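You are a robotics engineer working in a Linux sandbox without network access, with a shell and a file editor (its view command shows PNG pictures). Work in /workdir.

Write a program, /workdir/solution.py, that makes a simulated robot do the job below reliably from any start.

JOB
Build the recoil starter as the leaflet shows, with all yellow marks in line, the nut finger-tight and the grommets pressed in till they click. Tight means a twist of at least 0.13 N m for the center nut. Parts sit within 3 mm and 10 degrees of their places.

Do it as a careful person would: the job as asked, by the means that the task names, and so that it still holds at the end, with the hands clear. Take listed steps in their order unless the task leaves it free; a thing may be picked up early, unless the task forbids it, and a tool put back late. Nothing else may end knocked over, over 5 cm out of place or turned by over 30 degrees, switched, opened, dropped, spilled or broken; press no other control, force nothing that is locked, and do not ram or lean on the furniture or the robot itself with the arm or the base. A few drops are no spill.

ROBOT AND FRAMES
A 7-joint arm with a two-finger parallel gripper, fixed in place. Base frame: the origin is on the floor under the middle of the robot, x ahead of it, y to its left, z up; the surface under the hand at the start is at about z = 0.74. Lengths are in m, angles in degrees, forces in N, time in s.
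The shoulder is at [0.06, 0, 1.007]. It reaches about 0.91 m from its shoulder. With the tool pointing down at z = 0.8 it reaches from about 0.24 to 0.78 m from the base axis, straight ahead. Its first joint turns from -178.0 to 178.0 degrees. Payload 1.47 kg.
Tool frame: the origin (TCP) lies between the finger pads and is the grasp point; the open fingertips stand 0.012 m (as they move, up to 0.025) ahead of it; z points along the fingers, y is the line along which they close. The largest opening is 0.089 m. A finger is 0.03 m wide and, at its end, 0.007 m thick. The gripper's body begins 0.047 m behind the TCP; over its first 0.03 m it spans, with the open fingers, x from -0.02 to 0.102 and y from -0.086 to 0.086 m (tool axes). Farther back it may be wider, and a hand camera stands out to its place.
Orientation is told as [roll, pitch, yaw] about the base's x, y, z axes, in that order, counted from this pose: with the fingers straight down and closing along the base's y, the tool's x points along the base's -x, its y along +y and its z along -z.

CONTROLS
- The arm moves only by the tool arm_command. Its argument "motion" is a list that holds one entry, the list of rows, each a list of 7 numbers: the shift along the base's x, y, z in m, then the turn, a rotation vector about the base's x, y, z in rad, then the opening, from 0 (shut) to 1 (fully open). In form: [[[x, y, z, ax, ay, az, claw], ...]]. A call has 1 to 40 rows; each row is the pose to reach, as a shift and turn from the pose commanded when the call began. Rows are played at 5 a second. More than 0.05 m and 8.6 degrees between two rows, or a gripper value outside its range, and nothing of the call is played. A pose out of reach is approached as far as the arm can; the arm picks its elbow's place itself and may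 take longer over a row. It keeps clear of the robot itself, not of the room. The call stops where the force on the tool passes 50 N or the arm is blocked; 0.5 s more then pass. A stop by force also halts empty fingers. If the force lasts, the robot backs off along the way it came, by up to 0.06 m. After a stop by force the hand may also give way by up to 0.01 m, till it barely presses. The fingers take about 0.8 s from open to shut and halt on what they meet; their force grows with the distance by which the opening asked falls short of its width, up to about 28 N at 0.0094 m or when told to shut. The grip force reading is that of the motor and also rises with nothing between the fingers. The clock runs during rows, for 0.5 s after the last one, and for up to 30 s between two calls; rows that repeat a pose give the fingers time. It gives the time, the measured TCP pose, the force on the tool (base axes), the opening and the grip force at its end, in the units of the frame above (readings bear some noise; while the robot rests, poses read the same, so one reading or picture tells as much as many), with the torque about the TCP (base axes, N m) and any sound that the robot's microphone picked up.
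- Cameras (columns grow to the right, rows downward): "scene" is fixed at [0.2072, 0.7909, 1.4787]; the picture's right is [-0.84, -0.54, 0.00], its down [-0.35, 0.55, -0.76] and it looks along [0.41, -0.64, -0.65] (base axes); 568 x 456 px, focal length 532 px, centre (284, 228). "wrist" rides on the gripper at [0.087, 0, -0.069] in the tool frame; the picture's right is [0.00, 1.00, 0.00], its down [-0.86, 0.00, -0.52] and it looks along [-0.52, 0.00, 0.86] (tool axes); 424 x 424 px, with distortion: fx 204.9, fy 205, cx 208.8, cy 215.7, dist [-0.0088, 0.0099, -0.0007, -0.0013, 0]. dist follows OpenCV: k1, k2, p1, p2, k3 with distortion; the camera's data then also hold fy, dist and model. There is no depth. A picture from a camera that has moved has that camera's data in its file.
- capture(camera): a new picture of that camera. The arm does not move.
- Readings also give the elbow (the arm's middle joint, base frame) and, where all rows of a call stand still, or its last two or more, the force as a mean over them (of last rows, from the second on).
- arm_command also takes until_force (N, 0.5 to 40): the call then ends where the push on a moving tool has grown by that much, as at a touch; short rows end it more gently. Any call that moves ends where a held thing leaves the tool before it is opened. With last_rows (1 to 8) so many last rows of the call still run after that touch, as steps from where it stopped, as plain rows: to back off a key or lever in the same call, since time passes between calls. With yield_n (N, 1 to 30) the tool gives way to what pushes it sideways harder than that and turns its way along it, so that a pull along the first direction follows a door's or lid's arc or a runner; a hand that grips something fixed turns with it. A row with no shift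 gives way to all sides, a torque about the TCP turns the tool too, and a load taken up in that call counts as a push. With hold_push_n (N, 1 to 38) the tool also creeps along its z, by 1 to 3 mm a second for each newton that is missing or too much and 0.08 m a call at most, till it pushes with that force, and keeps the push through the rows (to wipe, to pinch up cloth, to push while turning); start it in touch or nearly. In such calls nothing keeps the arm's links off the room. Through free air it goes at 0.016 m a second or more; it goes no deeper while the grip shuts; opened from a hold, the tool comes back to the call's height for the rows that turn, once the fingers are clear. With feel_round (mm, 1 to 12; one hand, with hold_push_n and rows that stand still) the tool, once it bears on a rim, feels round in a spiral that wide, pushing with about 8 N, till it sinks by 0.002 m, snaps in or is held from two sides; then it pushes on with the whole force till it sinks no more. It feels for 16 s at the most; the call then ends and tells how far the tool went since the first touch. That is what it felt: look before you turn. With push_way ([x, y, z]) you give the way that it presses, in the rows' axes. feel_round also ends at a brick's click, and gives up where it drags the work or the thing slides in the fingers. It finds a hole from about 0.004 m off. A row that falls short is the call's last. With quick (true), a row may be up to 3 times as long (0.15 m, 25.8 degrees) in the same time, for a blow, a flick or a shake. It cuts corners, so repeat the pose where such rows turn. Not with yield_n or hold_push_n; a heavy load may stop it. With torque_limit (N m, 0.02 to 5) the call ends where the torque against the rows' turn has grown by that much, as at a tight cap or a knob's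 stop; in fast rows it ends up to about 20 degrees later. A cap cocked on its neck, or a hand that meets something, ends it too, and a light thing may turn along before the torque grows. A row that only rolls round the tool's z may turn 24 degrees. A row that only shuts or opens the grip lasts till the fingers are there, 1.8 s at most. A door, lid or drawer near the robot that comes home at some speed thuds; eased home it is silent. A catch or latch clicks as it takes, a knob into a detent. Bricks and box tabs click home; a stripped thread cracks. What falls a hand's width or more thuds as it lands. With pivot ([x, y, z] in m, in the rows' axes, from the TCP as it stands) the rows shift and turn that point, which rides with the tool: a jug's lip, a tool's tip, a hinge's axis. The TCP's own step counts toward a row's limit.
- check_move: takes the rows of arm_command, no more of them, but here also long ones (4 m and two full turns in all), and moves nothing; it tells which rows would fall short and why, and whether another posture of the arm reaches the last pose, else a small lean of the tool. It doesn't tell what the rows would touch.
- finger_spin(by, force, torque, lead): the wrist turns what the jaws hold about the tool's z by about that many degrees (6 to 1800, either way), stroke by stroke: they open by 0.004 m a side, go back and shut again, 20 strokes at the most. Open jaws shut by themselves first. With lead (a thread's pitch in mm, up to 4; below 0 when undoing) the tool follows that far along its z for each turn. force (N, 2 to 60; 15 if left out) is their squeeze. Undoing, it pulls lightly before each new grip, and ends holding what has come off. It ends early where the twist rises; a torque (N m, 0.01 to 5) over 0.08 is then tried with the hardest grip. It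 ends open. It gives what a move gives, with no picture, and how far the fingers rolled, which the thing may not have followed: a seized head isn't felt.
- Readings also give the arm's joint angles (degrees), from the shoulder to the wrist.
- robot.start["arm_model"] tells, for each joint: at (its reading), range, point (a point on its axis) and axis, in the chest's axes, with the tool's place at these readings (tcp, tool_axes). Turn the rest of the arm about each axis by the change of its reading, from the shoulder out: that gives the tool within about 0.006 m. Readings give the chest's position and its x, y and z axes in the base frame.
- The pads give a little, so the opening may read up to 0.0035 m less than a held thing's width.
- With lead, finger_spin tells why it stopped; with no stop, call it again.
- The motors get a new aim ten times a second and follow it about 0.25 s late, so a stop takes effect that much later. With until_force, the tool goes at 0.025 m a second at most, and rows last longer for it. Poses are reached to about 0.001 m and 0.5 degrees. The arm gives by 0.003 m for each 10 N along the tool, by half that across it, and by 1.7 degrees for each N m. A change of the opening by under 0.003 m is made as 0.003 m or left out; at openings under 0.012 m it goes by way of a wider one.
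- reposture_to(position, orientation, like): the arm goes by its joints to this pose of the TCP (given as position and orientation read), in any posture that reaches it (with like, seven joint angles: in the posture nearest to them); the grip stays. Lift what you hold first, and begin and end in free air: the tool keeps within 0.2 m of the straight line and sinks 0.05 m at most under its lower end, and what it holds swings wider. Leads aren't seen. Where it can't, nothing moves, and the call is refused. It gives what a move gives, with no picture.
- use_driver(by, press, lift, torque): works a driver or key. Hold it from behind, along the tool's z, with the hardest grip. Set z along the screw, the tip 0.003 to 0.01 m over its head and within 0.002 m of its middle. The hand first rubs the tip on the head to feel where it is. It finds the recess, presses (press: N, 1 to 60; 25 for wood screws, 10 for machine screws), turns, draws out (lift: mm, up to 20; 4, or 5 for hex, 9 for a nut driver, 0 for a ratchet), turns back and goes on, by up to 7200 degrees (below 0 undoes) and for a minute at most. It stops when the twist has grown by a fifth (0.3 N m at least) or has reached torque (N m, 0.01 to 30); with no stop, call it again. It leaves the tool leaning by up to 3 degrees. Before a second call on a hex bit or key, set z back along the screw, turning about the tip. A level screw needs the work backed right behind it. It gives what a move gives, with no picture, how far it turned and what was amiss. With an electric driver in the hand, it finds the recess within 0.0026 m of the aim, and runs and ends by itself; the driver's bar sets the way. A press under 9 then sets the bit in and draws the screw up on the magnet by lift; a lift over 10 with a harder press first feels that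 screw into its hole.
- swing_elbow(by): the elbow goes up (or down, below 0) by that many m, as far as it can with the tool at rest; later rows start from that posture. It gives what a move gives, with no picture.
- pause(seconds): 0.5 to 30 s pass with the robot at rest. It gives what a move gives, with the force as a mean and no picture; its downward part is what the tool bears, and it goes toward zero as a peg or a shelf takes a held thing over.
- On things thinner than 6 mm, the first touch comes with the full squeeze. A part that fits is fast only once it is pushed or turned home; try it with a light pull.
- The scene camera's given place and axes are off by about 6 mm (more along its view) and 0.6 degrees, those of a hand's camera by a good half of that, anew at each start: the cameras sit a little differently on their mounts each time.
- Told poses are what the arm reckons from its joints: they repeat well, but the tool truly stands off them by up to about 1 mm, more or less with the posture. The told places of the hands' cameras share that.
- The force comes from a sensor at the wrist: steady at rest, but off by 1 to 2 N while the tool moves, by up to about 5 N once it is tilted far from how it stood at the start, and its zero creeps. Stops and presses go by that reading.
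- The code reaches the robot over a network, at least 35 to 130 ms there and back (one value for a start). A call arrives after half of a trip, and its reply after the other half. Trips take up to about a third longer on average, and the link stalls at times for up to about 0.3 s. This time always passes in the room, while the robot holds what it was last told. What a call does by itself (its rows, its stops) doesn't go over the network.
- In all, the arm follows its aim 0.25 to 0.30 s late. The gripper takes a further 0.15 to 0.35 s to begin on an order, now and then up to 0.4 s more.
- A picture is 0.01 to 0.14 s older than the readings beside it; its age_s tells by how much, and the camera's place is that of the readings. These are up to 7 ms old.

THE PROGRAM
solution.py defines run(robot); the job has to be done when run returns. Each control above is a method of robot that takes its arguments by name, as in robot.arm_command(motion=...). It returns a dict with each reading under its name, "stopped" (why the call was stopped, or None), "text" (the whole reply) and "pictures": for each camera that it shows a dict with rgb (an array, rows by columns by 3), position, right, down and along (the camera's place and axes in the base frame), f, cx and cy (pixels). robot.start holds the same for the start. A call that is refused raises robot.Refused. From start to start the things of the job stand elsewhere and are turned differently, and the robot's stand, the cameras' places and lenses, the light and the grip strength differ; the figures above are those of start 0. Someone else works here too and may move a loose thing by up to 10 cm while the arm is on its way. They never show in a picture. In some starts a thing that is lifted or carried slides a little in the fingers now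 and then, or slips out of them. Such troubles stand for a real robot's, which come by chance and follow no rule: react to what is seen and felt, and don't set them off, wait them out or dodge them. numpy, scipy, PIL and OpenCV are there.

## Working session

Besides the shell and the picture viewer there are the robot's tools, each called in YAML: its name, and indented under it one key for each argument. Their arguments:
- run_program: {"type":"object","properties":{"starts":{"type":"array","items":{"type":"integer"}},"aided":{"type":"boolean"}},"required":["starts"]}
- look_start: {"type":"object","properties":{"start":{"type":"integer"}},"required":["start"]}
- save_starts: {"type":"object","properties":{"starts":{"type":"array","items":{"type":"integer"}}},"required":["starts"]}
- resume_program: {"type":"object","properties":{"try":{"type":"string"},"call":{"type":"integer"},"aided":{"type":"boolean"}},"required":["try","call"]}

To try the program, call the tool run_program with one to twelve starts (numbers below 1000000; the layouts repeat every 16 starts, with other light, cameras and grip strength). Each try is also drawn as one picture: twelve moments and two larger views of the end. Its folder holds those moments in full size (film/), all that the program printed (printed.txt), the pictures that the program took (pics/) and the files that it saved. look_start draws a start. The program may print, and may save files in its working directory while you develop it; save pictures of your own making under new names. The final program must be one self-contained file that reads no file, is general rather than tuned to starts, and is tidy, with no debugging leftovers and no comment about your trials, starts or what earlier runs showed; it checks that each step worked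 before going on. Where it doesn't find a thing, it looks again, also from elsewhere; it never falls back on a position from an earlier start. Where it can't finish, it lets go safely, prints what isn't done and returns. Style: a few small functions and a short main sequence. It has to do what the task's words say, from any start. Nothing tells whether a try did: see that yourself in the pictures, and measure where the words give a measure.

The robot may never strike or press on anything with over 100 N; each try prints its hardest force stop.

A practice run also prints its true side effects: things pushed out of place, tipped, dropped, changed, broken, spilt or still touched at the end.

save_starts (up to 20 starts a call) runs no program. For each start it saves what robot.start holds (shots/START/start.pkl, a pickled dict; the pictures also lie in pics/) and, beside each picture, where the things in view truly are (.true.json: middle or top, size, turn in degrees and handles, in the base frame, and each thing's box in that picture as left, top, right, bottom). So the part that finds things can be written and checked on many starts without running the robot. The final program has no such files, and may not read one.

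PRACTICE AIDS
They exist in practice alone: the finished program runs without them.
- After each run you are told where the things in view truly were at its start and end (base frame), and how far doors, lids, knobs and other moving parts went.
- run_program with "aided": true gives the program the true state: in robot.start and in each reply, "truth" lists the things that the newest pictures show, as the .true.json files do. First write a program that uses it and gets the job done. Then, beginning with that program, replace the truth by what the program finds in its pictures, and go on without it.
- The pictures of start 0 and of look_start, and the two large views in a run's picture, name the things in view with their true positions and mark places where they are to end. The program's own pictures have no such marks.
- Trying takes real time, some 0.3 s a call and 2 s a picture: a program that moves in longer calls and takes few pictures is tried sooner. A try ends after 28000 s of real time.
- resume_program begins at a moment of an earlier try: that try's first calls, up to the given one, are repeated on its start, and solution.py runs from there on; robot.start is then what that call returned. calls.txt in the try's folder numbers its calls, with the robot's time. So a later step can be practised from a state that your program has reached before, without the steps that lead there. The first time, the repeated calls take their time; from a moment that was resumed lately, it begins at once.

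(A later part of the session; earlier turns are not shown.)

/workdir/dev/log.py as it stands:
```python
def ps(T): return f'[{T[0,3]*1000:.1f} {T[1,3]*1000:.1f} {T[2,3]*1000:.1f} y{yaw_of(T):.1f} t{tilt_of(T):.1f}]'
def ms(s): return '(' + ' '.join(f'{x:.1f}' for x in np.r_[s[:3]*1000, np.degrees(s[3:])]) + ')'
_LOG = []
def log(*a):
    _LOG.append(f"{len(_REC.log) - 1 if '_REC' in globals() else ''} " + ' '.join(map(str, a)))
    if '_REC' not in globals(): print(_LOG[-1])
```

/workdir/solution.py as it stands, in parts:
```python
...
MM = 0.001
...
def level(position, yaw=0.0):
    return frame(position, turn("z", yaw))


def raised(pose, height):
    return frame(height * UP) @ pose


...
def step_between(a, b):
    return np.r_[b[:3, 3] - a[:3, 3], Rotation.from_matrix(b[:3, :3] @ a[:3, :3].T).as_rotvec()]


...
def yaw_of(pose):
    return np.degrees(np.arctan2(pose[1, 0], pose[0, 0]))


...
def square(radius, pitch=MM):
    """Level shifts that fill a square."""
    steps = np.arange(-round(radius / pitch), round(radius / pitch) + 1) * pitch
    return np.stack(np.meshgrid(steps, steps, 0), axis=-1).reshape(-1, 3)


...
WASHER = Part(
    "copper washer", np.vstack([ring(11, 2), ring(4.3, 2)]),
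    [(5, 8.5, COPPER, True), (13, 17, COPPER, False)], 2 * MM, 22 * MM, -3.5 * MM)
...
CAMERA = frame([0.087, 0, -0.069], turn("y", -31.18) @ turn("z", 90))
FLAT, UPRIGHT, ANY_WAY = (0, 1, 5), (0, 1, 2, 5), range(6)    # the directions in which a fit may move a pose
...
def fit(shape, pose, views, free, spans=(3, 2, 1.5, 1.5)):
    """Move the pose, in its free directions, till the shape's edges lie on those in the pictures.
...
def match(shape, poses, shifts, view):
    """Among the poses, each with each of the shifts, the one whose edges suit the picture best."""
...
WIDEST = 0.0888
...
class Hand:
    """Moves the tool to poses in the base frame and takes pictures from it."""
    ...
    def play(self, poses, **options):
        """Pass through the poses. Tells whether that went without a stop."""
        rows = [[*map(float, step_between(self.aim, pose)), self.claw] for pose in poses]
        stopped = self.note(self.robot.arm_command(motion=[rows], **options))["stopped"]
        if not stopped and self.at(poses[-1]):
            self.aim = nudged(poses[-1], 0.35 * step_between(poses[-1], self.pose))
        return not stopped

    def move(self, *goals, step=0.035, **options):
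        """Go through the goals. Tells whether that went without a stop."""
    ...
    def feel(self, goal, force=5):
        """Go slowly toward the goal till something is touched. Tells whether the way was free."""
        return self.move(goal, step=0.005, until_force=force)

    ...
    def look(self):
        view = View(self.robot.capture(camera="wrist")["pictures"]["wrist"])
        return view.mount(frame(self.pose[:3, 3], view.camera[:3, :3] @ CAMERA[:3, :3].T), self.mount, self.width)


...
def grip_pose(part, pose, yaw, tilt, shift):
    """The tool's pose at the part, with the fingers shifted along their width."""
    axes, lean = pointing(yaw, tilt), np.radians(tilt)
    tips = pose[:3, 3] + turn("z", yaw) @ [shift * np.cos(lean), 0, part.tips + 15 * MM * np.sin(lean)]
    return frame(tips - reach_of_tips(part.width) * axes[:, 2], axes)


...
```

View /tmp/m.png

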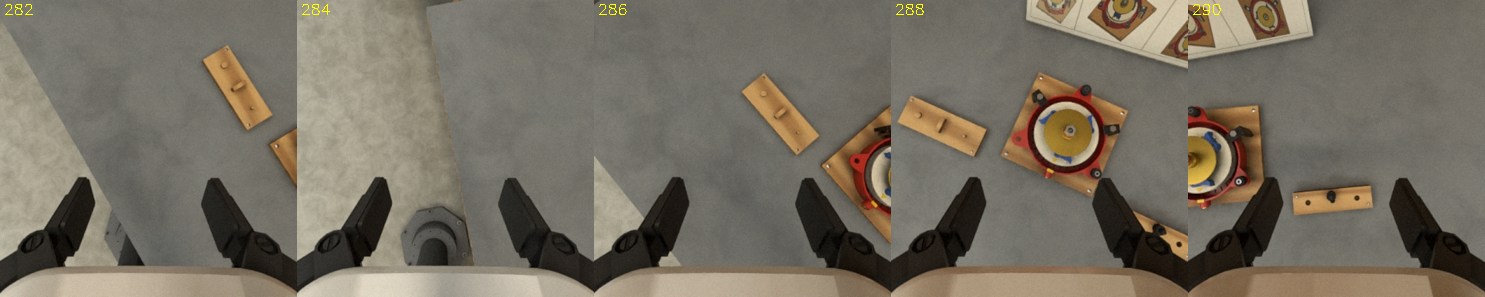

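```bash
cd /workdir && grep -n -A9 '== mounting' runs/010_start78/notes.txt | cut -c1-130 | tail -42 | head -24; sed -n '256,260p' runs/011_start85/calls.txt | cut -c1-200
cat > /tmp/x1.py <<'E'


def run(robot):
    hand = Hand(robot); hand.claw = 0.007 / WIDEST; start = hand.pose
    print(hand.width, ps(start))
    if hand.width > 0.025:
        hand.claw = 0.032 / WIDEST
        hand.play([hand.aim] * 8, hold_push_n=5); print('push', ms(step_between(start, hand.pose)), hand.reply['ft_force'])
        hand.claw = 0.010 / WIDEST
        hand.play([hand.aim] * 4, hold_push_n=5); print('shut', ms(step_between(start, hand.pose)), hand.reply['ft_force'], hand.width)
        hand.move(raised(hand.aim, .03), step=.005); print(hand.width, hand.reply['stopped']); hand.look()
        return
    hand.play([hand.aim] * 5, hold_push_n=8, feel_round=4, push_way=[0, 0, -1]); print('felt', ms(step_between(start, hand.pose)), hand.reply['ft_force'], hand.reply.get('heard'))
    for k in range(2):
        hand.play([hand.aim] * 8, hold_push_n=33, push_way=[0, 0, -1]); print('push', ms(step_between(start, hand.pose)), hand.reply['ft_force'], hand.reply.get('heard'), hand.reply['stopped'])
E
cat dev/p[0-9]_*.py dev/log.py /tmp/x1.py > solution.py
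```

```text
71:195 == mounting grommet 494.9 [16, 33, 3, 89, -2, 57, 19]
72-197   seen mounting grommet [(0.76, '[534.4 -95.2 741.1 y0.0 t0.0]'), (0.73, '[534.6 -43.7 740.9 y0.0 t0.0]'), (0.63, '[534.8 7
73-200   tri [534.3 -95.7 745.7 y0.2 t0.0] 0.75 lean [534.1 -95.8 745.6 y0.3 t0.5] 0.73
74-204   grip [534.3 -95.7 780.9 y-11.4 t180.0] w 0.0179 (-0.5 0.1 -0.4 -0.4 -0.2 0.2) held [ 0.2 -0.2 34.8]
75-207   hand 0.0183 (0.0 0.0 -1.5 0.0 0.0 0.0) 0.76 (0.0 -0.1 0.0 -0.0 0.0 -0.6) 0.75
76-209   down (0.4 0.1 6.3 0.1 -0.3 -0.0) 0.0183 [0.1, 0.1, -0.2] None
77-210   felt (-0.9 -0.3 -0.4 1.4 -1.8 0.4) 0.0183 snap  it sank and bears again, or is held from t
78:212 == mounting grommet 533.1 [19, 22, -7, 112, 5, 44, -4]
79-214   seen mounting grommet [(0.73, '[534.4 -45.4 741.3 y0.0 t0.0]'), (0.77, '[534.5 5.9 741.4 y0.0 t0.0]')]
80-217   tri [534.1 -45.7 745.6 y0.2 t0.0] 0.82 lean [534.0 -46.0 745.5 y0.3 t1.3] 0.83
81-221   grip [534.1 -45.7 780.7 y-5.5 t180.0] w 0.0179 (0.3 0.1 0.1 -0.2 0.2 -0.1) held [-0.1 -0.  35.2]
82-224   hand 0.0179 (0.0 0.0 0.8 0.0 0.0 0.0) 0.84 (-0.0 -0.1 0.0 0.0 0.0 -0.1) 0.85
83-226   down (-0.3 -0.1 6.0 0.2 -0.1 0.0) 0.0179 [-0.7, 0.0, 0.2] None
84-227   felt (-1.6 -0.9 1.3 1.4 -2.5 0.2) 0.0187 None  it sank and bears again, or is held from t
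85-228   felt (-2.8 -0.4 0.8 1.7 -5.2 0.1) 0.0187 None  it sank and bears again, or is held from t
86-230   hand 0.0187 (0.0 0.0 -0.1 0.0 0.0 0.0) 0.7 (-0.0 -0.0 0.0 -0.0 -0.0 2.7) 0.73
87-232   down (-0.5 0.1 1.2 -0.0 0.1 -0.0) 0.0187 [-1.4, -0.3, 1.7] None
--
95:246 == mounting grommet 629.0 [10, 16, -15, 126, 6, 39, -5]
96-248   seen mounting grommet [(0.64, '[534.6 -45.4 742.2 y0.0 t0.0]'), (0.69, '[534.6 6.2 740.1 y0.0 t0.0]')]
97-251   tri [534.4 -45.6 746.0 y0.3 t0.0] 0.78 lean [534.5 -45.3 746.1 y0.5 t1.2] 0.74
98-255   grip [534.4 -45.6 781.2 y-5.5 t180.0] w 0.0179 (0.2 0.4 0.7 0.1 0.3 -0.0) held [-0.   0.5 35.9]
99-258   hand 0.0179 (0.0 0.0 0.8 0.0 0.0 0.0) 0.82 (0.0 -0.1 0.0 -0.0 0.0 -0.6) 0.87
100-260   down (-0.2 0.4 1.2 0.2 0.0 0.0) 0.0187 [0.1, -0.1, 0.7] None
256 449.1 s arm_command
257 451.4 s arm_command
258 453.2 s arm_command
259 453.4 s capture
260 454.6 s arm_command
```

resume_program:
  try: "010_start78"
  call: 226

```text
start 78: the program ran to its end; ended at 571 s after 3 calls; force stops 0; side effects: rs grommet1 is still touched; picture: runs/012_start78/film.png
truly, at the start (base frame, m): spring cassette middle [0.721, 0.026, 0.75], turned -82.0 degrees; rope pulley middle [0.707, 0.409, 0.752], turned -64.0 degrees; starter pawl middle [0.611, -0.008, 0.745], turned -70.0 degrees; starter pawl middle [0.563, 0.064, 0.745], turned -105.0 degrees; starter pawl middle [0.595, -0.116, 0.745], turned -108.0 degrees; friction spring middle [0.555, 0.5, 0.752], turned -90.0 degrees; pawl retainer middle [0.727, -0.091, 0.745], turned -127.0 degrees; copper washer middle [0.553, 0.447, 0.757], turned -97.0 degrees; center nut middle [0.555, 0.39, 0.754], turned -90.0 degrees; mounting grommet middle [0.535, 0.005, 0.755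], turned -90.0 degrees; mounting grommet middle [0.535, -0.045, 0.755], turned -90.0 degrees; mounting grommet middle [0.535, -0.095, 0.755], turned -90.0 degrees
truly, at the end (base frame, m): rope pulley middle [0.641, 0.2, 0.775], turned -90.0 degrees; starter pawl middle [0.598, 0.189, 0.782], turned -179.0 degrees; starter pawl middle [0.653, 0.244, 0.782], turned 60.0 degrees; starter pawl middle [0.673, 0.168, 0.782], turned -59.0 degrees; pawl retainer middle [0.641, 0.2, 0.795], turned -100.0 degrees; copper washer middle [0.641, 0.2, 0.801], turned -52.0 degrees; center nut middle [0.64, 0.2, 0.808], turned -89.0 degrees; mounting grommet middle [0.535, 0.005, 0.755], turned -90.0 degrees; mounting grommet middle [0.732, 0.2, 0.777], turned -68.0 degrees; mounting grommet middle [0.594, 0.12, 0.777], turned -64.0 degrees; leaflet middle [0.952, 0.274, 0.873], turned -83.0 degrees
0.0179 [732.1 199.2 808.8 y14.4 t179.9]
felt (-1.3 -0.6 -4.9 0.4 -1.2 0.2) [1.4, 0.8, 0.2] None
push (-0.3 -0.1 -7.7 0.5 -1.4 0.2) [-16.8, -4.6, 33.3] snap None
push (-0.3 -0.1 -7.7 0.5 -1.4 0.2) [-13.0, -3.2, 31.2] None None
```

resume_program:
  try: "011_start85"
  call: 257

```text
start 85: the program ran to its end; ended at 463 s after 4 calls; force stops 0; side effects: none; picture: runs/013_start85/film.png
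truly, at the start (base frame, m): spring cassette middle [0.748, 0.043, 0.75], turned -61.0 degrees; rope pulley middle [0.687, 0.446, 0.752], turned -82.0 degrees; starter pawl middle [0.639, 0.021, 0.745], turned -67.0 degrees; starter pawl middle [0.655, -0.047, 0.745], turned -103.0 degrees; starter pawl middle [0.68, -0.135, 0.745], turned -65.0 degrees; friction spring middle [0.555, 0.5, 0.752], turned -90.0 degrees; pawl retainer middle [0.77, -0.132, 0.745], turned -93.0 degrees; copper washer middle [0.555, 0.445, 0.757], turned -90.0 degrees; center nut middle [0.555, 0.39, 0.754], turned -90.0 degrees; mounting grommet middle [0.535, 0.005, 0.755], turned -90.0 degrees; mounting grommet middle [0.535, -0.045, 0.755], turned -90.0 degrees; mounting grommet middle [0.535, -0.095, 0.755], turned -90.0 degrees
truly, at the end (base frame, m): spring cassette middle [0.635, 0.2, 0.761], turned -91.0 degrees; rope pulley middle [0.659, 0.264, 0.795], turned -78.0 degrees; starter pawl middle [0.584, 0.197, 0.756], turned -4.0 degrees; starter pawl middle [0.604, 0.169, 0.756], turned -25.0 degrees; starter pawl middle [0.573, 0.075, 0.747], turned 140.0 degrees; friction spring middle [0.453, 0.257, 0.75], turned -32.0 degrees; pawl retainer middle [0.709, 0.071, 0.75], turned -82.0 degrees; copper washer middle [0.602, 0.352, 0.741], turned -57.0 degrees; center nut middle [0.555, 0.39, 0.754], turned -90.0 degrees; mounting grommet middle [0.535, 0.005, 0.755], turned -90.0 degrees; mounting grommet middle [0.535, -0.045, 0.755], turned -90.0 degrees; mounting grommet middle [0.535, -0.095, 0.755], turned -90.0 degrees; leaflet middle [0.936, 0.212, 0.873], turned -84.0 degrees
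0.032 [602.0 351.1 765.1 y-27.0 t179.9]
push (0.3 0.3 -0.1 -0.0 -0.1 -0.0) [-2.4, -0.9, 5.1]
shut (1.1 -0.3 2.2 -0.0 -0.3 -0.1) [-0.6, -0.9, 5.4] 0.0105
0.0105 None
```

```bash
cd /workdir && cat > /tmp/x1.py <<'E'


def run(robot):
    hand = Hand(robot); start = hand.pose
    for push, w, tilt in [(5, 20, 0), (15, 20, 0), (30, 20, 0), (15, 10, 0), (5, 20, 15), (15, 20, 15)]:
        hand.claw = 0.030 / WIDEST
        g = grip_pose(WASHER, level([.602, .3513, .7435]), yaw_of(start), tilt, 0.013 if tilt else 0)
        hand.move(raised(g, .01), step=.01); hand.feel(raised(g, -.003))
        hand.play([hand.aim] * 8, hold_push_n=push, push_way=[0, 0, -1]); a = ms(step_between(g, hand.pose))
        hand.claw = w * MM / WIDEST
        hand.play([hand.aim] * 4); print(push, w, tilt, a, 'shut', ms(step_between(g, hand.pose)), hand.reply['ft_force'], hand.width, hand.reply['grip_force'])
        hand.move(raised(hand.aim, .015), step=.004); print('  ', hand.width, hand.reply['grip_force'], hand.reply['stopped'])
        v = hand.look(); p, s = fit(WASHER.shape, match(WASHER.shape, [level([.602, .3513, .74])], square(.005), v), [v], FLAT); print('   on table', ps(p), round(s, 2))
        if s < .4: return
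E
cat dev/p[0-9]_*.py dev/log.py /tmp/x1.py > solution.py
```

```text
(no output)
```

resume_program:
  try: "011_start85"
  call: 257

```text
start 85: the program ran to its end; ended at 472 s after 12 calls; force stops 0; side effects: none; picture: runs/014_start85/film.png
truly, at the start (base frame, m): spring cassette middle [0.748, 0.043, 0.75], turned -61.0 degrees; rope pulley middle [0.687, 0.446, 0.752], turned -82.0 degrees; starter pawl middle [0.639, 0.021, 0.745], turned -67.0 degrees; starter pawl middle [0.655, -0.047, 0.745], turned -103.0 degrees; starter pawl middle [0.68, -0.135, 0.745], turned -65.0 degrees; friction spring middle [0.555, 0.5, 0.752], turned -90.0 degrees; pawl retainer middle [0.77, -0.132, 0.745], turned -93.0 degrees; copper washer middle [0.555, 0.445, 0.757], turned -90.0 degrees; center nut middle [0.555, 0.39, 0.754], turned -90.0 degrees; mounting grommet middle [0.535, 0.005, 0.755], turned -90.0 degrees; mounting grommet middle [0.535, -0.045, 0.755], turned -90.0 degrees; mounting grommet middle [0.535, -0.095, 0.755], turned -90.0 degrees
truly, at the end (base frame, m): spring cassette middle [0.635, 0.2, 0.761], turned -91.0 degrees; rope pulley middle [0.659, 0.264, 0.795], turned -78.0 degrees; starter pawl middle [0.584, 0.197, 0.756], turned -4.0 degrees; starter pawl middle [0.604, 0.169, 0.756], turned -25.0 degrees; starter pawl middle [0.573, 0.075, 0.747], turned 140.0 degrees; friction spring middle [0.453, 0.257, 0.75], turned -32.0 degrees; pawl retainer middle [0.709, 0.071, 0.75], turned -82.0 degrees; copper washer middle [0.602, 0.351, 0.741], turned -56.0 degrees; center nut middle [0.555, 0.39, 0.754], turned -90.0 degrees; mounting grommet middle [0.535, 0.005, 0.755], turned -90.0 degrees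; mounting grommet middle [0.535, -0.045, 0.755], turned -90.0 degrees; mounting grommet middle [0.535, -0.095, 0.755], turned -90.0 degrees; leaflet middle [0.936, 0.212, 0.873], turned -84.0 degrees
5 20 0 (0.5 0.3 -0.1 0.1 -0.0 -0.1) shut (2.3 1.0 2.2 0.4 0.0 -0.1) [0.1, 0.5, 1.4] 0.0199 0.1
   0.0199 0.2 None
   on table [602.2 351.7 740.0 y0.1 t0.0] 0.91
15 20 0 (2.3 1.6 -0.3 0.3 -0.4 -0.1) shut (3.1 0.4 1.2 0.2 -0.8 -0.2) [-4.4, -3.0, 17.4] 0.0215 2.9
   0.0203 0.0 None
   on table [606.7 355.2 740.0 y-0.0 t0.0] 0.15
```

```bash
cd /workdir && cat > /tmp/x1.py <<'E'


def run(robot):
    hand = Hand(robot); start = hand.pose
    for push, w, tilt in [(30, 20, 0), (30, 12, 0), (15, 12, 0), (8, 19, 15), (20, 19, 15), (20, 19, 40)]:
        hand.claw = 0.030 / WIDEST
        g = grip_pose(WASHER, level([.602, .3513, .7435]), yaw_of(start), tilt, 0.014 if tilt else 0)
        hand.move(raised(g, .01), step=.01); hand.feel(raised(g, -.003))
        hand.play([hand.aim] * 8, hold_push_n=push, push_way=[0, 0, -1]); a = ms(step_between(g, hand.pose))
        hand.claw = w * MM / WIDEST
        hand.play([hand.aim] * 4); print(push, w, tilt, a, 'shut', ms(step_between(g, hand.pose)), hand.reply['ft_force'], hand.width, hand.reply['grip_force'])
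        hand.move(raised(hand.aim, .015), step=.004); print('  ', hand.width, hand.reply['grip_force'], hand.reply['stopped'])
        if hand.width > .0208: return
E
cat dev/p[0-9]_*.py dev/log.py /tmp/x1.py > solution.py
```

```text
(no output)
```

resume_program:
  try: "011_start85"
  call: 257

```text
start 85: the program ran to its end; ended at 498 s after 25 calls; force stops 1, the hardest at 50 N; side effects: none; picture: runs/015_start85/film.png
truly, at the start (base frame, m): spring cassette middle [0.748, 0.043, 0.75], turned -61.0 degrees; rope pulley middle [0.687, 0.446, 0.752], turned -82.0 degrees; starter pawl middle [0.639, 0.021, 0.745], turned -67.0 degrees; starter pawl middle [0.655, -0.047, 0.745], turned -103.0 degrees; starter pawl middle [0.68, -0.135, 0.745], turned -65.0 degrees; friction spring middle [0.555, 0.5, 0.752], turned -90.0 degrees; pawl retainer middle [0.77, -0.132, 0.745], turned -93.0 degrees; copper washer middle [0.555, 0.445, 0.757], turned -90.0 degrees; center nut middle [0.555, 0.39, 0.754], turned -90.0 degrees; mounting grommet middle [0.535, 0.005, 0.755], turned -90.0 degrees; mounting grommet middle [0.535, -0.045, 0.755], turned -90.0 degrees; mounting grommet middle [0.535, -0.095, 0.755], turned -90.0 degrees
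truly, at the end (base frame, m): spring cassette middle [0.635, 0.2, 0.761], turned -91.0 degrees; rope pulley middle [0.659, 0.264, 0.795], turned -78.0 degrees; starter pawl middle [0.584, 0.197, 0.756], turned -4.0 degrees; starter pawl middle [0.604, 0.169, 0.756], turned -25.0 degrees; starter pawl middle [0.573, 0.075, 0.747], turned 140.0 degrees; friction spring middle [0.453, 0.257, 0.75], turned -32.0 degrees; pawl retainer middle [0.709, 0.071, 0.75], turned -82.0 degrees; copper washer middle [0.607, 0.351, 0.741], turned -54.0 degrees; center nut middle [0.555, 0.39, 0.754], turned -90.0 degrees; mounting grommet middle [0.535, 0.005, 0.755], turned -90.0 degrees; mounting grommet middle [0.535, -0.045, 0.755], turned -90.0 degrees; mounting grommet middle [0.535, -0.095, 0.755], turned -90.0 degrees; leaflet middle [0.936, 0.212, 0.873], turned -84.0 degrees
30 20 0 (2.6 2.7 0.0 0.1 -0.2 0.0) shut (3.9 1.2 1.9 0.1 -0.0 -0.0) [-1.4, -0.3, 4.4] 0.0183 0.1
   0.0183 0.0 None
30 12 0 (2.3 1.8 -0.5 0.0 -0.1 0.0) shut (2.5 3.3 2.1 -0.0 -0.3 0.0) [0.0, -0.2, 4.8] 0.0121 0.1
   0.0125 0.0 None
15 12 0 (2.1 1.1 0.0 0.4 -0.2 0.1) shut (4.2 1.1 2.3 0.5 -0.6 -0.1) [-0.2, 0.1, 0.0] 0.0121 0.4
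   0.0121 0.0 None
8 19 15 (-0.1 0.8 -0.2 0.1 0.3 -0.0) shut (-0.3 -0.4 0.2 0.2 0.2 0.1) [-0.3, 0.1, 1.3] 0.0199 3.1
   0.0199 2.8 None
20 19 15 (2.6 2.7 -0.3 0.1 -0.2 0.1) shut (2.8 1.0 0.2 0.1 -0.5 -0.0) [-6.6, -4.1, 20.3] 0.0203 27.9
   0.0257 2.0 stopped in row 5: the held thing left the tool; the commanded pose is now the measured one
```

```bash
cd /workdir && for r in 008_start33 008_start44 009_start50 010_start75 010_start79; do echo $r; grep -B3 -A5 '!!' runs/$r/notes.txt | cut -c1-140 | head -12; done; grep -A9 '== copper' runs/008_start44/notes.txt | cut -c1-150
```

```text
008_start33
23 == spring cassette 36.7 [2, -6, -7, 143, -2, 9, 2]
25   seen spring cassette [(0.9, '[717.5 3.0 739.1 y164.0 t0.0]')]
27   tri [718.8 3.7 728.5 y165.5 t0.0] 0.25 lean [718.8 2.8 739.0 y163.9 t7.2] 0.42
27 !! the spring cassette is not where it was seen [717.1 3.6 794.6 y-15.7 t179.9] 0.0659 None
30 == spring cassette 46.8 [6, 46, -8, 74, 6, 60, 13]
32   seen spring cassette [(0.81, '[763.4 -34.7 739.7 y175.2 t0.0]')]
34   seen spring cassette [(0.89, '[763.5 -33.7 739.5 y176.1 t0.0]')]
36   tri [763.4 -33.7 740.5 y175.9 t0.0] 0.96 lean [763.4 -33.7 740.4 y175.9 t0.3] 0.96
40   grip yaw 356 tilt 0 w 0.0562 (-0.1 -0.3 0.2 -0.1 0.0 -0.0) moved (-0.1 -0.2 0.0 0.0 0.0 -0.3) 0.83
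008_start44
79   seen starter pawl [(0.95, '[636.7 -145.3 740.3 y14.2 t0.0]'), (0.98, '[647.7 28.3 738.2 y-21.4 t0.0]')]
81   tri [647.6 28.4 740.6 y-21.4 t0.0] 0.97 lean [647.9 28.8 740.5 y-21.4 t2.8] 0.98
85   grip yaw -21 tilt 0 w 0.0025 (0.3 -0.0 -0.2 0.0 -0.0 -0.2) moved (1.0 0.5 0.0 0.0 0.0 0.0) 0.0
85 !! the starter pawl was missed [647.9 28.4 770.1 y-21.6 t180.0] 0.0025 None
88 == starter pawl 135.1 [6, 34, -3, 98, 2, 48, 23]
90   seen starter pawl [(0.89, '[702.8 13.2 740.8 y-23.7 t0.0]'), (0.95, '[636.4 -145.8 740.2 y14.9 t0.0]')]
92   seen starter pawl [(0.99, '[703.1 13.2 737.1 y-23.5 t0.0]'), (0.7, '[636.3 -145.6 739.9 y14.3 t0.0]')]
94   tri [702.9 12.9 740.8 y-24.0 t0.0] 0.8 lean [702.1 11.4 740.9 y-24.5 t10.3] 0.84
98   grip yaw -24 tilt 0 w 0.014 (0.1 0.3 0.3 0.0 -0.0 0.0) moved (-0.2 0.4 0.0 0.0 0.0 -0.4) 0.66
--
165   seen copper washer [(0.99, '[556.0 443.9 747.4 y-0.0 t0.0]')]
167   tri [556.1 444.0 757.7 y0.3 t0.0] 0.73 lean [556.2 444.0 758.5 y0.4 t8.7] 0.73
009_start50
61 == starter pawl 98.5 [16, 14, 2, 131, -3, 4, 2]
63   seen starter pawl [(0.87, '[605.7 -145.1 737.8 y-21.2 t0.0]'), (0.85, '[601.0 -52.0 739.9 y-14.1 t0.0]'), (0.98, '[598.3 -11.1 738.5 y9
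66   tri [598.4 -11.1 735.8 y9.7 t0.0] 0.52 lean [599.4 -10.7 735.8 y9.3 t6.7] 0.52
66 !! the starter pawl is not where it was seen [598.2 -10.7 799.5 y9.4 t179.9] 0.024 None
69 == starter pawl 112.4 [-3, 22, 2, 111, -1, 46, -10]
71   seen starter pawl [(0.82, '[605.6 -144.8 738.0 y-21.4 t0.0]'), (0.82, '[607.5 61.9 739.3 y22.6 t0.0]'), (0.78, '[601.0 -52.3 738.8 y-13
73   seen starter pawl [(0.89, '[605.1 -144.8 735.8 y-21.2 t0.0]'), (0.85, '[607.0 63.4 737.9 y22.8 t0.0]'), (0.92, '[600.5 -51.5 738.5 y-13
76   tri [600.5 -51.7 740.1 y-14.4 t0.0] 0.88 lean [600.7 -51.7 740.1 y-14.4 t1.8] 0.89
80   grip [600.5 -51.7 769.8 y-14.4 t180.0] w 0.014 (-0.6 0.2 0.2 0.1 0.3 0.0) held [ 0.8  0.  29.9]
010_start75
23 == spring cassette 39.7 [3, -6, -9, 144, -3, 9, 2]
25   seen spring cassette [(0.87, '[720.1 31.8 738.7 y-179.3 t0.0]')]
28   tri [720.2 31.7 718.4 y180.0 t0.0] 0.22 lean [720.3 30.4 718.7 y-179.4 t13.9] 0.21
28 !! the spring cassette is not where it was seen [720.2 32.6 794.3 y0.5 t179.9] 0.0659 None
31 == spring cassette 54.3 [6, 46, -4, 73, 4, 61, 0]
33   seen spring cassette [(0.79, '[783.6 5.5 739.9 y-171.3 t0.0]')]
35   seen spring cassette [(0.89, '[783.5 5.0 738.8 y-170.4 t0.0]')]
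38   tri [783.4 5.1 739.5 y-170.3 t0.0] 0.96 lean [783.4 5.1 739.5 y-170.3 t0.1] 0.96
42   grip [786.1 5.5 764.9 y9.7 t175.0] w 0.056 (0.4 -0.2 0.6 -0.2 -0.0 -0.2) held [-5.3 -0.3 25.6]
010_start79
138 == pawl retainer 238.6 [27, 14, -7, 131, 6, 4, -4]
140   seen pawl retainer [(0.75, '[717.2 -140.4 739.8 y0.0 t0.0]')]
143   tri [718.2 -140.1 735.4 y-0.4 t0.0] 0.22 lean [717.2 -140.4 740.2 y-0.6 t1.6] 0.41
143 !! the pawl retainer is not where it was seen [717.2 -140.5 798.1 y-32.2 t179.9] 0.0387 None
146 == pawl retainer 253.9 [-1, 50, -18, 68, 16, 64, 13]
148   seen pawl retainer [(0.76, '[775.3 -121.9 740.0 y0.0 t0.0]')]
150   seen pawl retainer [(0.72, '[775.1 -123.0 740.1 y0.0 t0.0]')]
153   tri [775.0 -122.9 740.9 y1.1 t0.0] 0.75 lean [775.0 -123.0 741.1 y1.8 t0.5] 0.78
157   grip [777.5 -124.4 770.3 y-29.8 t174.0] w 0.0288 (-0.2 0.1 0.3 0.2 -0.1 -0.3) held [-5.8  0.  29.2]
--
167 == copper washer 285.8 [26, 14, -6, 131, 8, 4, -7]
169   seen copper washer [(0.66, '[558.1 457.9 741.5 y0.0 t0.0]')]
163 == copper washer 250.9 [18, 14, 1, 131, 1, 4, -1]
165   seen copper washer [(0.99, '[556.0 443.9 747.4 y-0.0 t0.0]')]
167   tri [556.1 444.0 757.7 y0.3 t0.0] 0.73 lean [556.2 444.0 758.5 y0.4 t8.7] 0.73
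171   grip yaw 2 tilt 0 w 0.0101 (0.4 0.5 1.9 0.0 -0.1 -0.0) moved (-0.0 -0.5 0.0 0.0 0.0 0.0) 0.76
171 !! the copper washer was missed [556.5 444.5 783.2 y1.8 t179.9] 0.0101 None
174 == copper washer 267.8 [45, 48, -5, 72, 4, 60, 38]
176   seen copper washer [(0.97, '[555.2 442.9 746.7 y-0.0 t0.0]')]
178   tri [555.5 442.8 757.2 y0.3 t0.0] 0.7 lean [555.5 443.1 758.4 y1.3 t8.6] 0.76
182   grip yaw 102 tilt 0 w 0.0101 (0.2 0.8 2.2 0.1 -0.1 0.1) moved (0.6 0.0 0.0 0.0 0.0 0.1) 0.54
182 !! the copper washer was missed [555.7 443.6 783.1 y101.9 t179.9] 0.0101 None
185 == copper washer 284.4 [29, 50, 20, 72, -17, 61, -51]
187   seen copper washer [(0.97, '[552.2 441.0 748.5 y-0.0 t0.0]')]
189   tri [552.2 441.0 756.8 y0.3 t0.0] 0.81 lean [552.3 441.2 757.9 y-0.4 t6.9] 0.84
193   grip yaw 52 tilt 0 w 0.0101 (0.8 0.5 2.7 0.2 -0.2 0.0) moved (0.5 -0.7 0.0 0.0 0.0 0.0) 0.84
193 !! the copper washer was missed [553.0 441.5 783.2 y51.9 t179.7] 0.0101 None
196 == copper washer 300.5 [37, 48, 8, 73, -6, 60, -7]
198   seen copper washer [(0.98, '[552.6 441.0 747.9 y-0.0 t0.0]')]
200   tri [552.5 441.1 756.3 y0.4 t0.0] 0.74 lean [552.6 440.9 757.1 y1.7 t8.2] 0.8
204   grip yaw -38 tilt 0 w 0.0109 (0.4 -1.6 1.3 -0.4 0.0 0.1) moved (-2.1 -0.7 0.0 0.0 0.0 -0.0) 0.26
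204 !! the copper washer was missed [552.9 439.5 781.3 y-38.1 t179.6] 0.0109 None
207 == copper washer 317.1 [52, 48, -15, 74, 12, 59, 74]
209   seen copper washer [(0.95, '[557.3 427.8 738.9 y0.0 t0.0]')]
211   tri [557.2 428.3 749.1 y0.3 t0.0] 0.72 lean [557.3 428.4 749.4 y1.7 t2.5] 0.72
213 !! something is in the way of the fingers at the copper washer [557.2 428.8 780.6 y80.9 t179.7] 0.0325 None
216 == copper washer 331.1 [30, 48, 16, 74, -14, 60, -33]
218   seen copper washer [(1.0, '[557.3 428.4 739.0 y0.0 t0.0]')]
220   tri [557.4 428.2 748.6 y0.1 t0.0] 0.72 lean [557.5 428.2 748.4 y0.4 t2.1] 0.73
222 !! something is in the way of the fingers at the copper washer [558.7 428.6 780.4 y110.7 t179.5] 0.0325 None
```

```bash
cd /workdir && cat > /tmp/x1.py <<'E'


def run(robot):
    hand = Hand(robot); start = hand.pose; hand.mount = CAMERA; ims = []
    p = level([.602, .3513, .74])
    for push, w, tilt, yaw in [(8, 19, 15, -27), (8, 12, 15, -27), (3, 19, 20, 0), (12, 19, 20, 0), (8, 19, 30, 0), (8, 19, 8, 0)]:
        hand.claw = 0.030 / WIDEST
        g = grip_pose(WASHER, raised(p, .0035), yaw, tilt, 0.014)
        hand.move(raised(g, .03), step=.01)
        v = hand.look(); p, s = fit(WASHER.shape, match(WASHER.shape, [p], square(.01), v), [v], FLAT); p = level(p[:3, 3])
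        g = grip_pose(WASHER, raised(p, .0035), yaw, tilt, 0.014)
        hand.move(raised(g, .01), step=.01); hand.feel(raised(g, -.003))
        hand.play([hand.aim] * 8, hold_push_n=push, push_way=[0, 0, -1])
        hand.claw = w * MM / WIDEST
        hand.play([hand.aim] * 4); print(push, w, tilt, ps(p), round(s, 2), 'shut', ms(step_between(g, hand.pose)), hand.width, hand.reply['grip_force'])
        hand.move(raised(hand.aim, .015), step=.004); print('  ', hand.width, hand.reply['grip_force'], hand.reply['stopped'])
        ims.append(hand.look().image[150:330, 120:300]); hand.feel(raised(g, .001))
    cv2.imwrite('m.png', np.hstack(ims)[..., ::-1])
E
cat dev/p[0-9]_*.py dev/log.py /tmp/x1.py > solution.py
```

```text
(no output)
```

resume_program:
  try: "011_start85"
  call: 257

```text
start 85: the program ran to its end; ended at 528 s after 54 calls; force stops 0; side effects: rs washer is still touched; picture: runs/016_start85/film.png
truly, at the start (base frame, m): spring cassette middle [0.748, 0.043, 0.75], turned -61.0 degrees; rope pulley middle [0.687, 0.446, 0.752], turned -82.0 degrees; starter pawl middle [0.639, 0.021, 0.745], turned -67.0 degrees; starter pawl middle [0.655, -0.047, 0.745], turned -103.0 degrees; starter pawl middle [0.68, -0.135, 0.745], turned -65.0 degrees; friction spring middle [0.555, 0.5, 0.752], turned -90.0 degrees; pawl retainer middle [0.77, -0.132, 0.745], turned -93.0 degrees; copper washer middle [0.555, 0.445, 0.757], turned -90.0 degrees; center nut middle [0.555, 0.39, 0.754], turned -90.0 degrees; mounting grommet middle [0.535, 0.005, 0.755], turned -90.0 degrees; mounting grommet middle [0.535, -0.045, 0.755], turned -90.0 degrees; mounting grommet middle [0.535, -0.095, 0.755], turned -90.0 degrees
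truly, at the end (base frame, m): spring cassette middle [0.635, 0.2, 0.761], turned -91.0 degrees; rope pulley middle [0.659, 0.264, 0.796], turned -77.0 degrees; starter pawl middle [0.584, 0.197, 0.756], turned -4.0 degrees; starter pawl middle [0.604, 0.169, 0.756], turned -25.0 degrees; starter pawl middle [0.573, 0.075, 0.747], turned 140.0 degrees; friction spring middle [0.453, 0.257, 0.75], turned -32.0 degrees; pawl retainer middle [0.709, 0.071, 0.75], turned -82.0 degrees; copper washer middle [0.601, 0.353, 0.741], turned -24.0 degrees; center nut middle [0.555, 0.39, 0.754], turned -90.0 degrees; mounting grommet middle [0.535, 0.005, 0.755], turned -90.0 degrees; mounting grommet middle [0.535, -0.045, 0.755], turned -90.0 degrees; mounting grommet middle [0.535, -0.095, 0.755], turned -90.0 degrees; leaflet middle [0.936, 0.212, 0.873], turned -84.0 degrees
8 19 15 [601.5 351.1 740.0 y0.0 t0.0] 0.83 shut (1.2 0.8 0.3 0.2 0.0 0.3) 0.0203 27.9
   0.0203 2.4 stopped in row 3: the held thing left the tool; the commanded pose is now the measured one
8 12 15 [601.9 350.5 740.0 y0.0 t0.0] 0.77 shut (1.1 -0.9 0.3 0.0 -0.4 -0.2) 0.0203 26.7
   0.0203 26.7 None
3 19 20 [599.7 350.8 740.0 y0.0 t0.0] 0.77 shut (0.6 0.7 1.7 0.1 0.2 -0.2) 0.0187 0.1
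   0.0187 0.1 None
12 19 20 [601.6 350.7 740.0 y0.0 t0.0] 0.97 shut (2.5 0.7 0.2 0.2 -0.4 -0.2) 0.0215 16.3
   0.0144 0.1 stopped in row 4: the held thing left the tool; the commanded pose is now the measured one
8 19 30 [601.9 354.0 740.0 y0.0 t0.0] 0.86 shut (1.7 1.8 1.5 0.3 -0.3 0.1) 0.0191 0.0
   0.0187 0.1 stopped in row 4: the held thing left the tool; the commanded pose is now the measured one
8 19 8 [600.6 353.6 740.0 y0.0 t0.0] 0.88 shut (0.9 -0.3 0.5 0.1 0.0 0.3) 0.0203 16.8
   0.0218 2.2 stopped in row 4: the held thing left the tool; the commanded pose is now the measured one
[ WARN:0@102.709] global loadsave.cpp:1063 imwrite_ Unsupported depth image for selected encoder is fallbacked to CV_8U.
```

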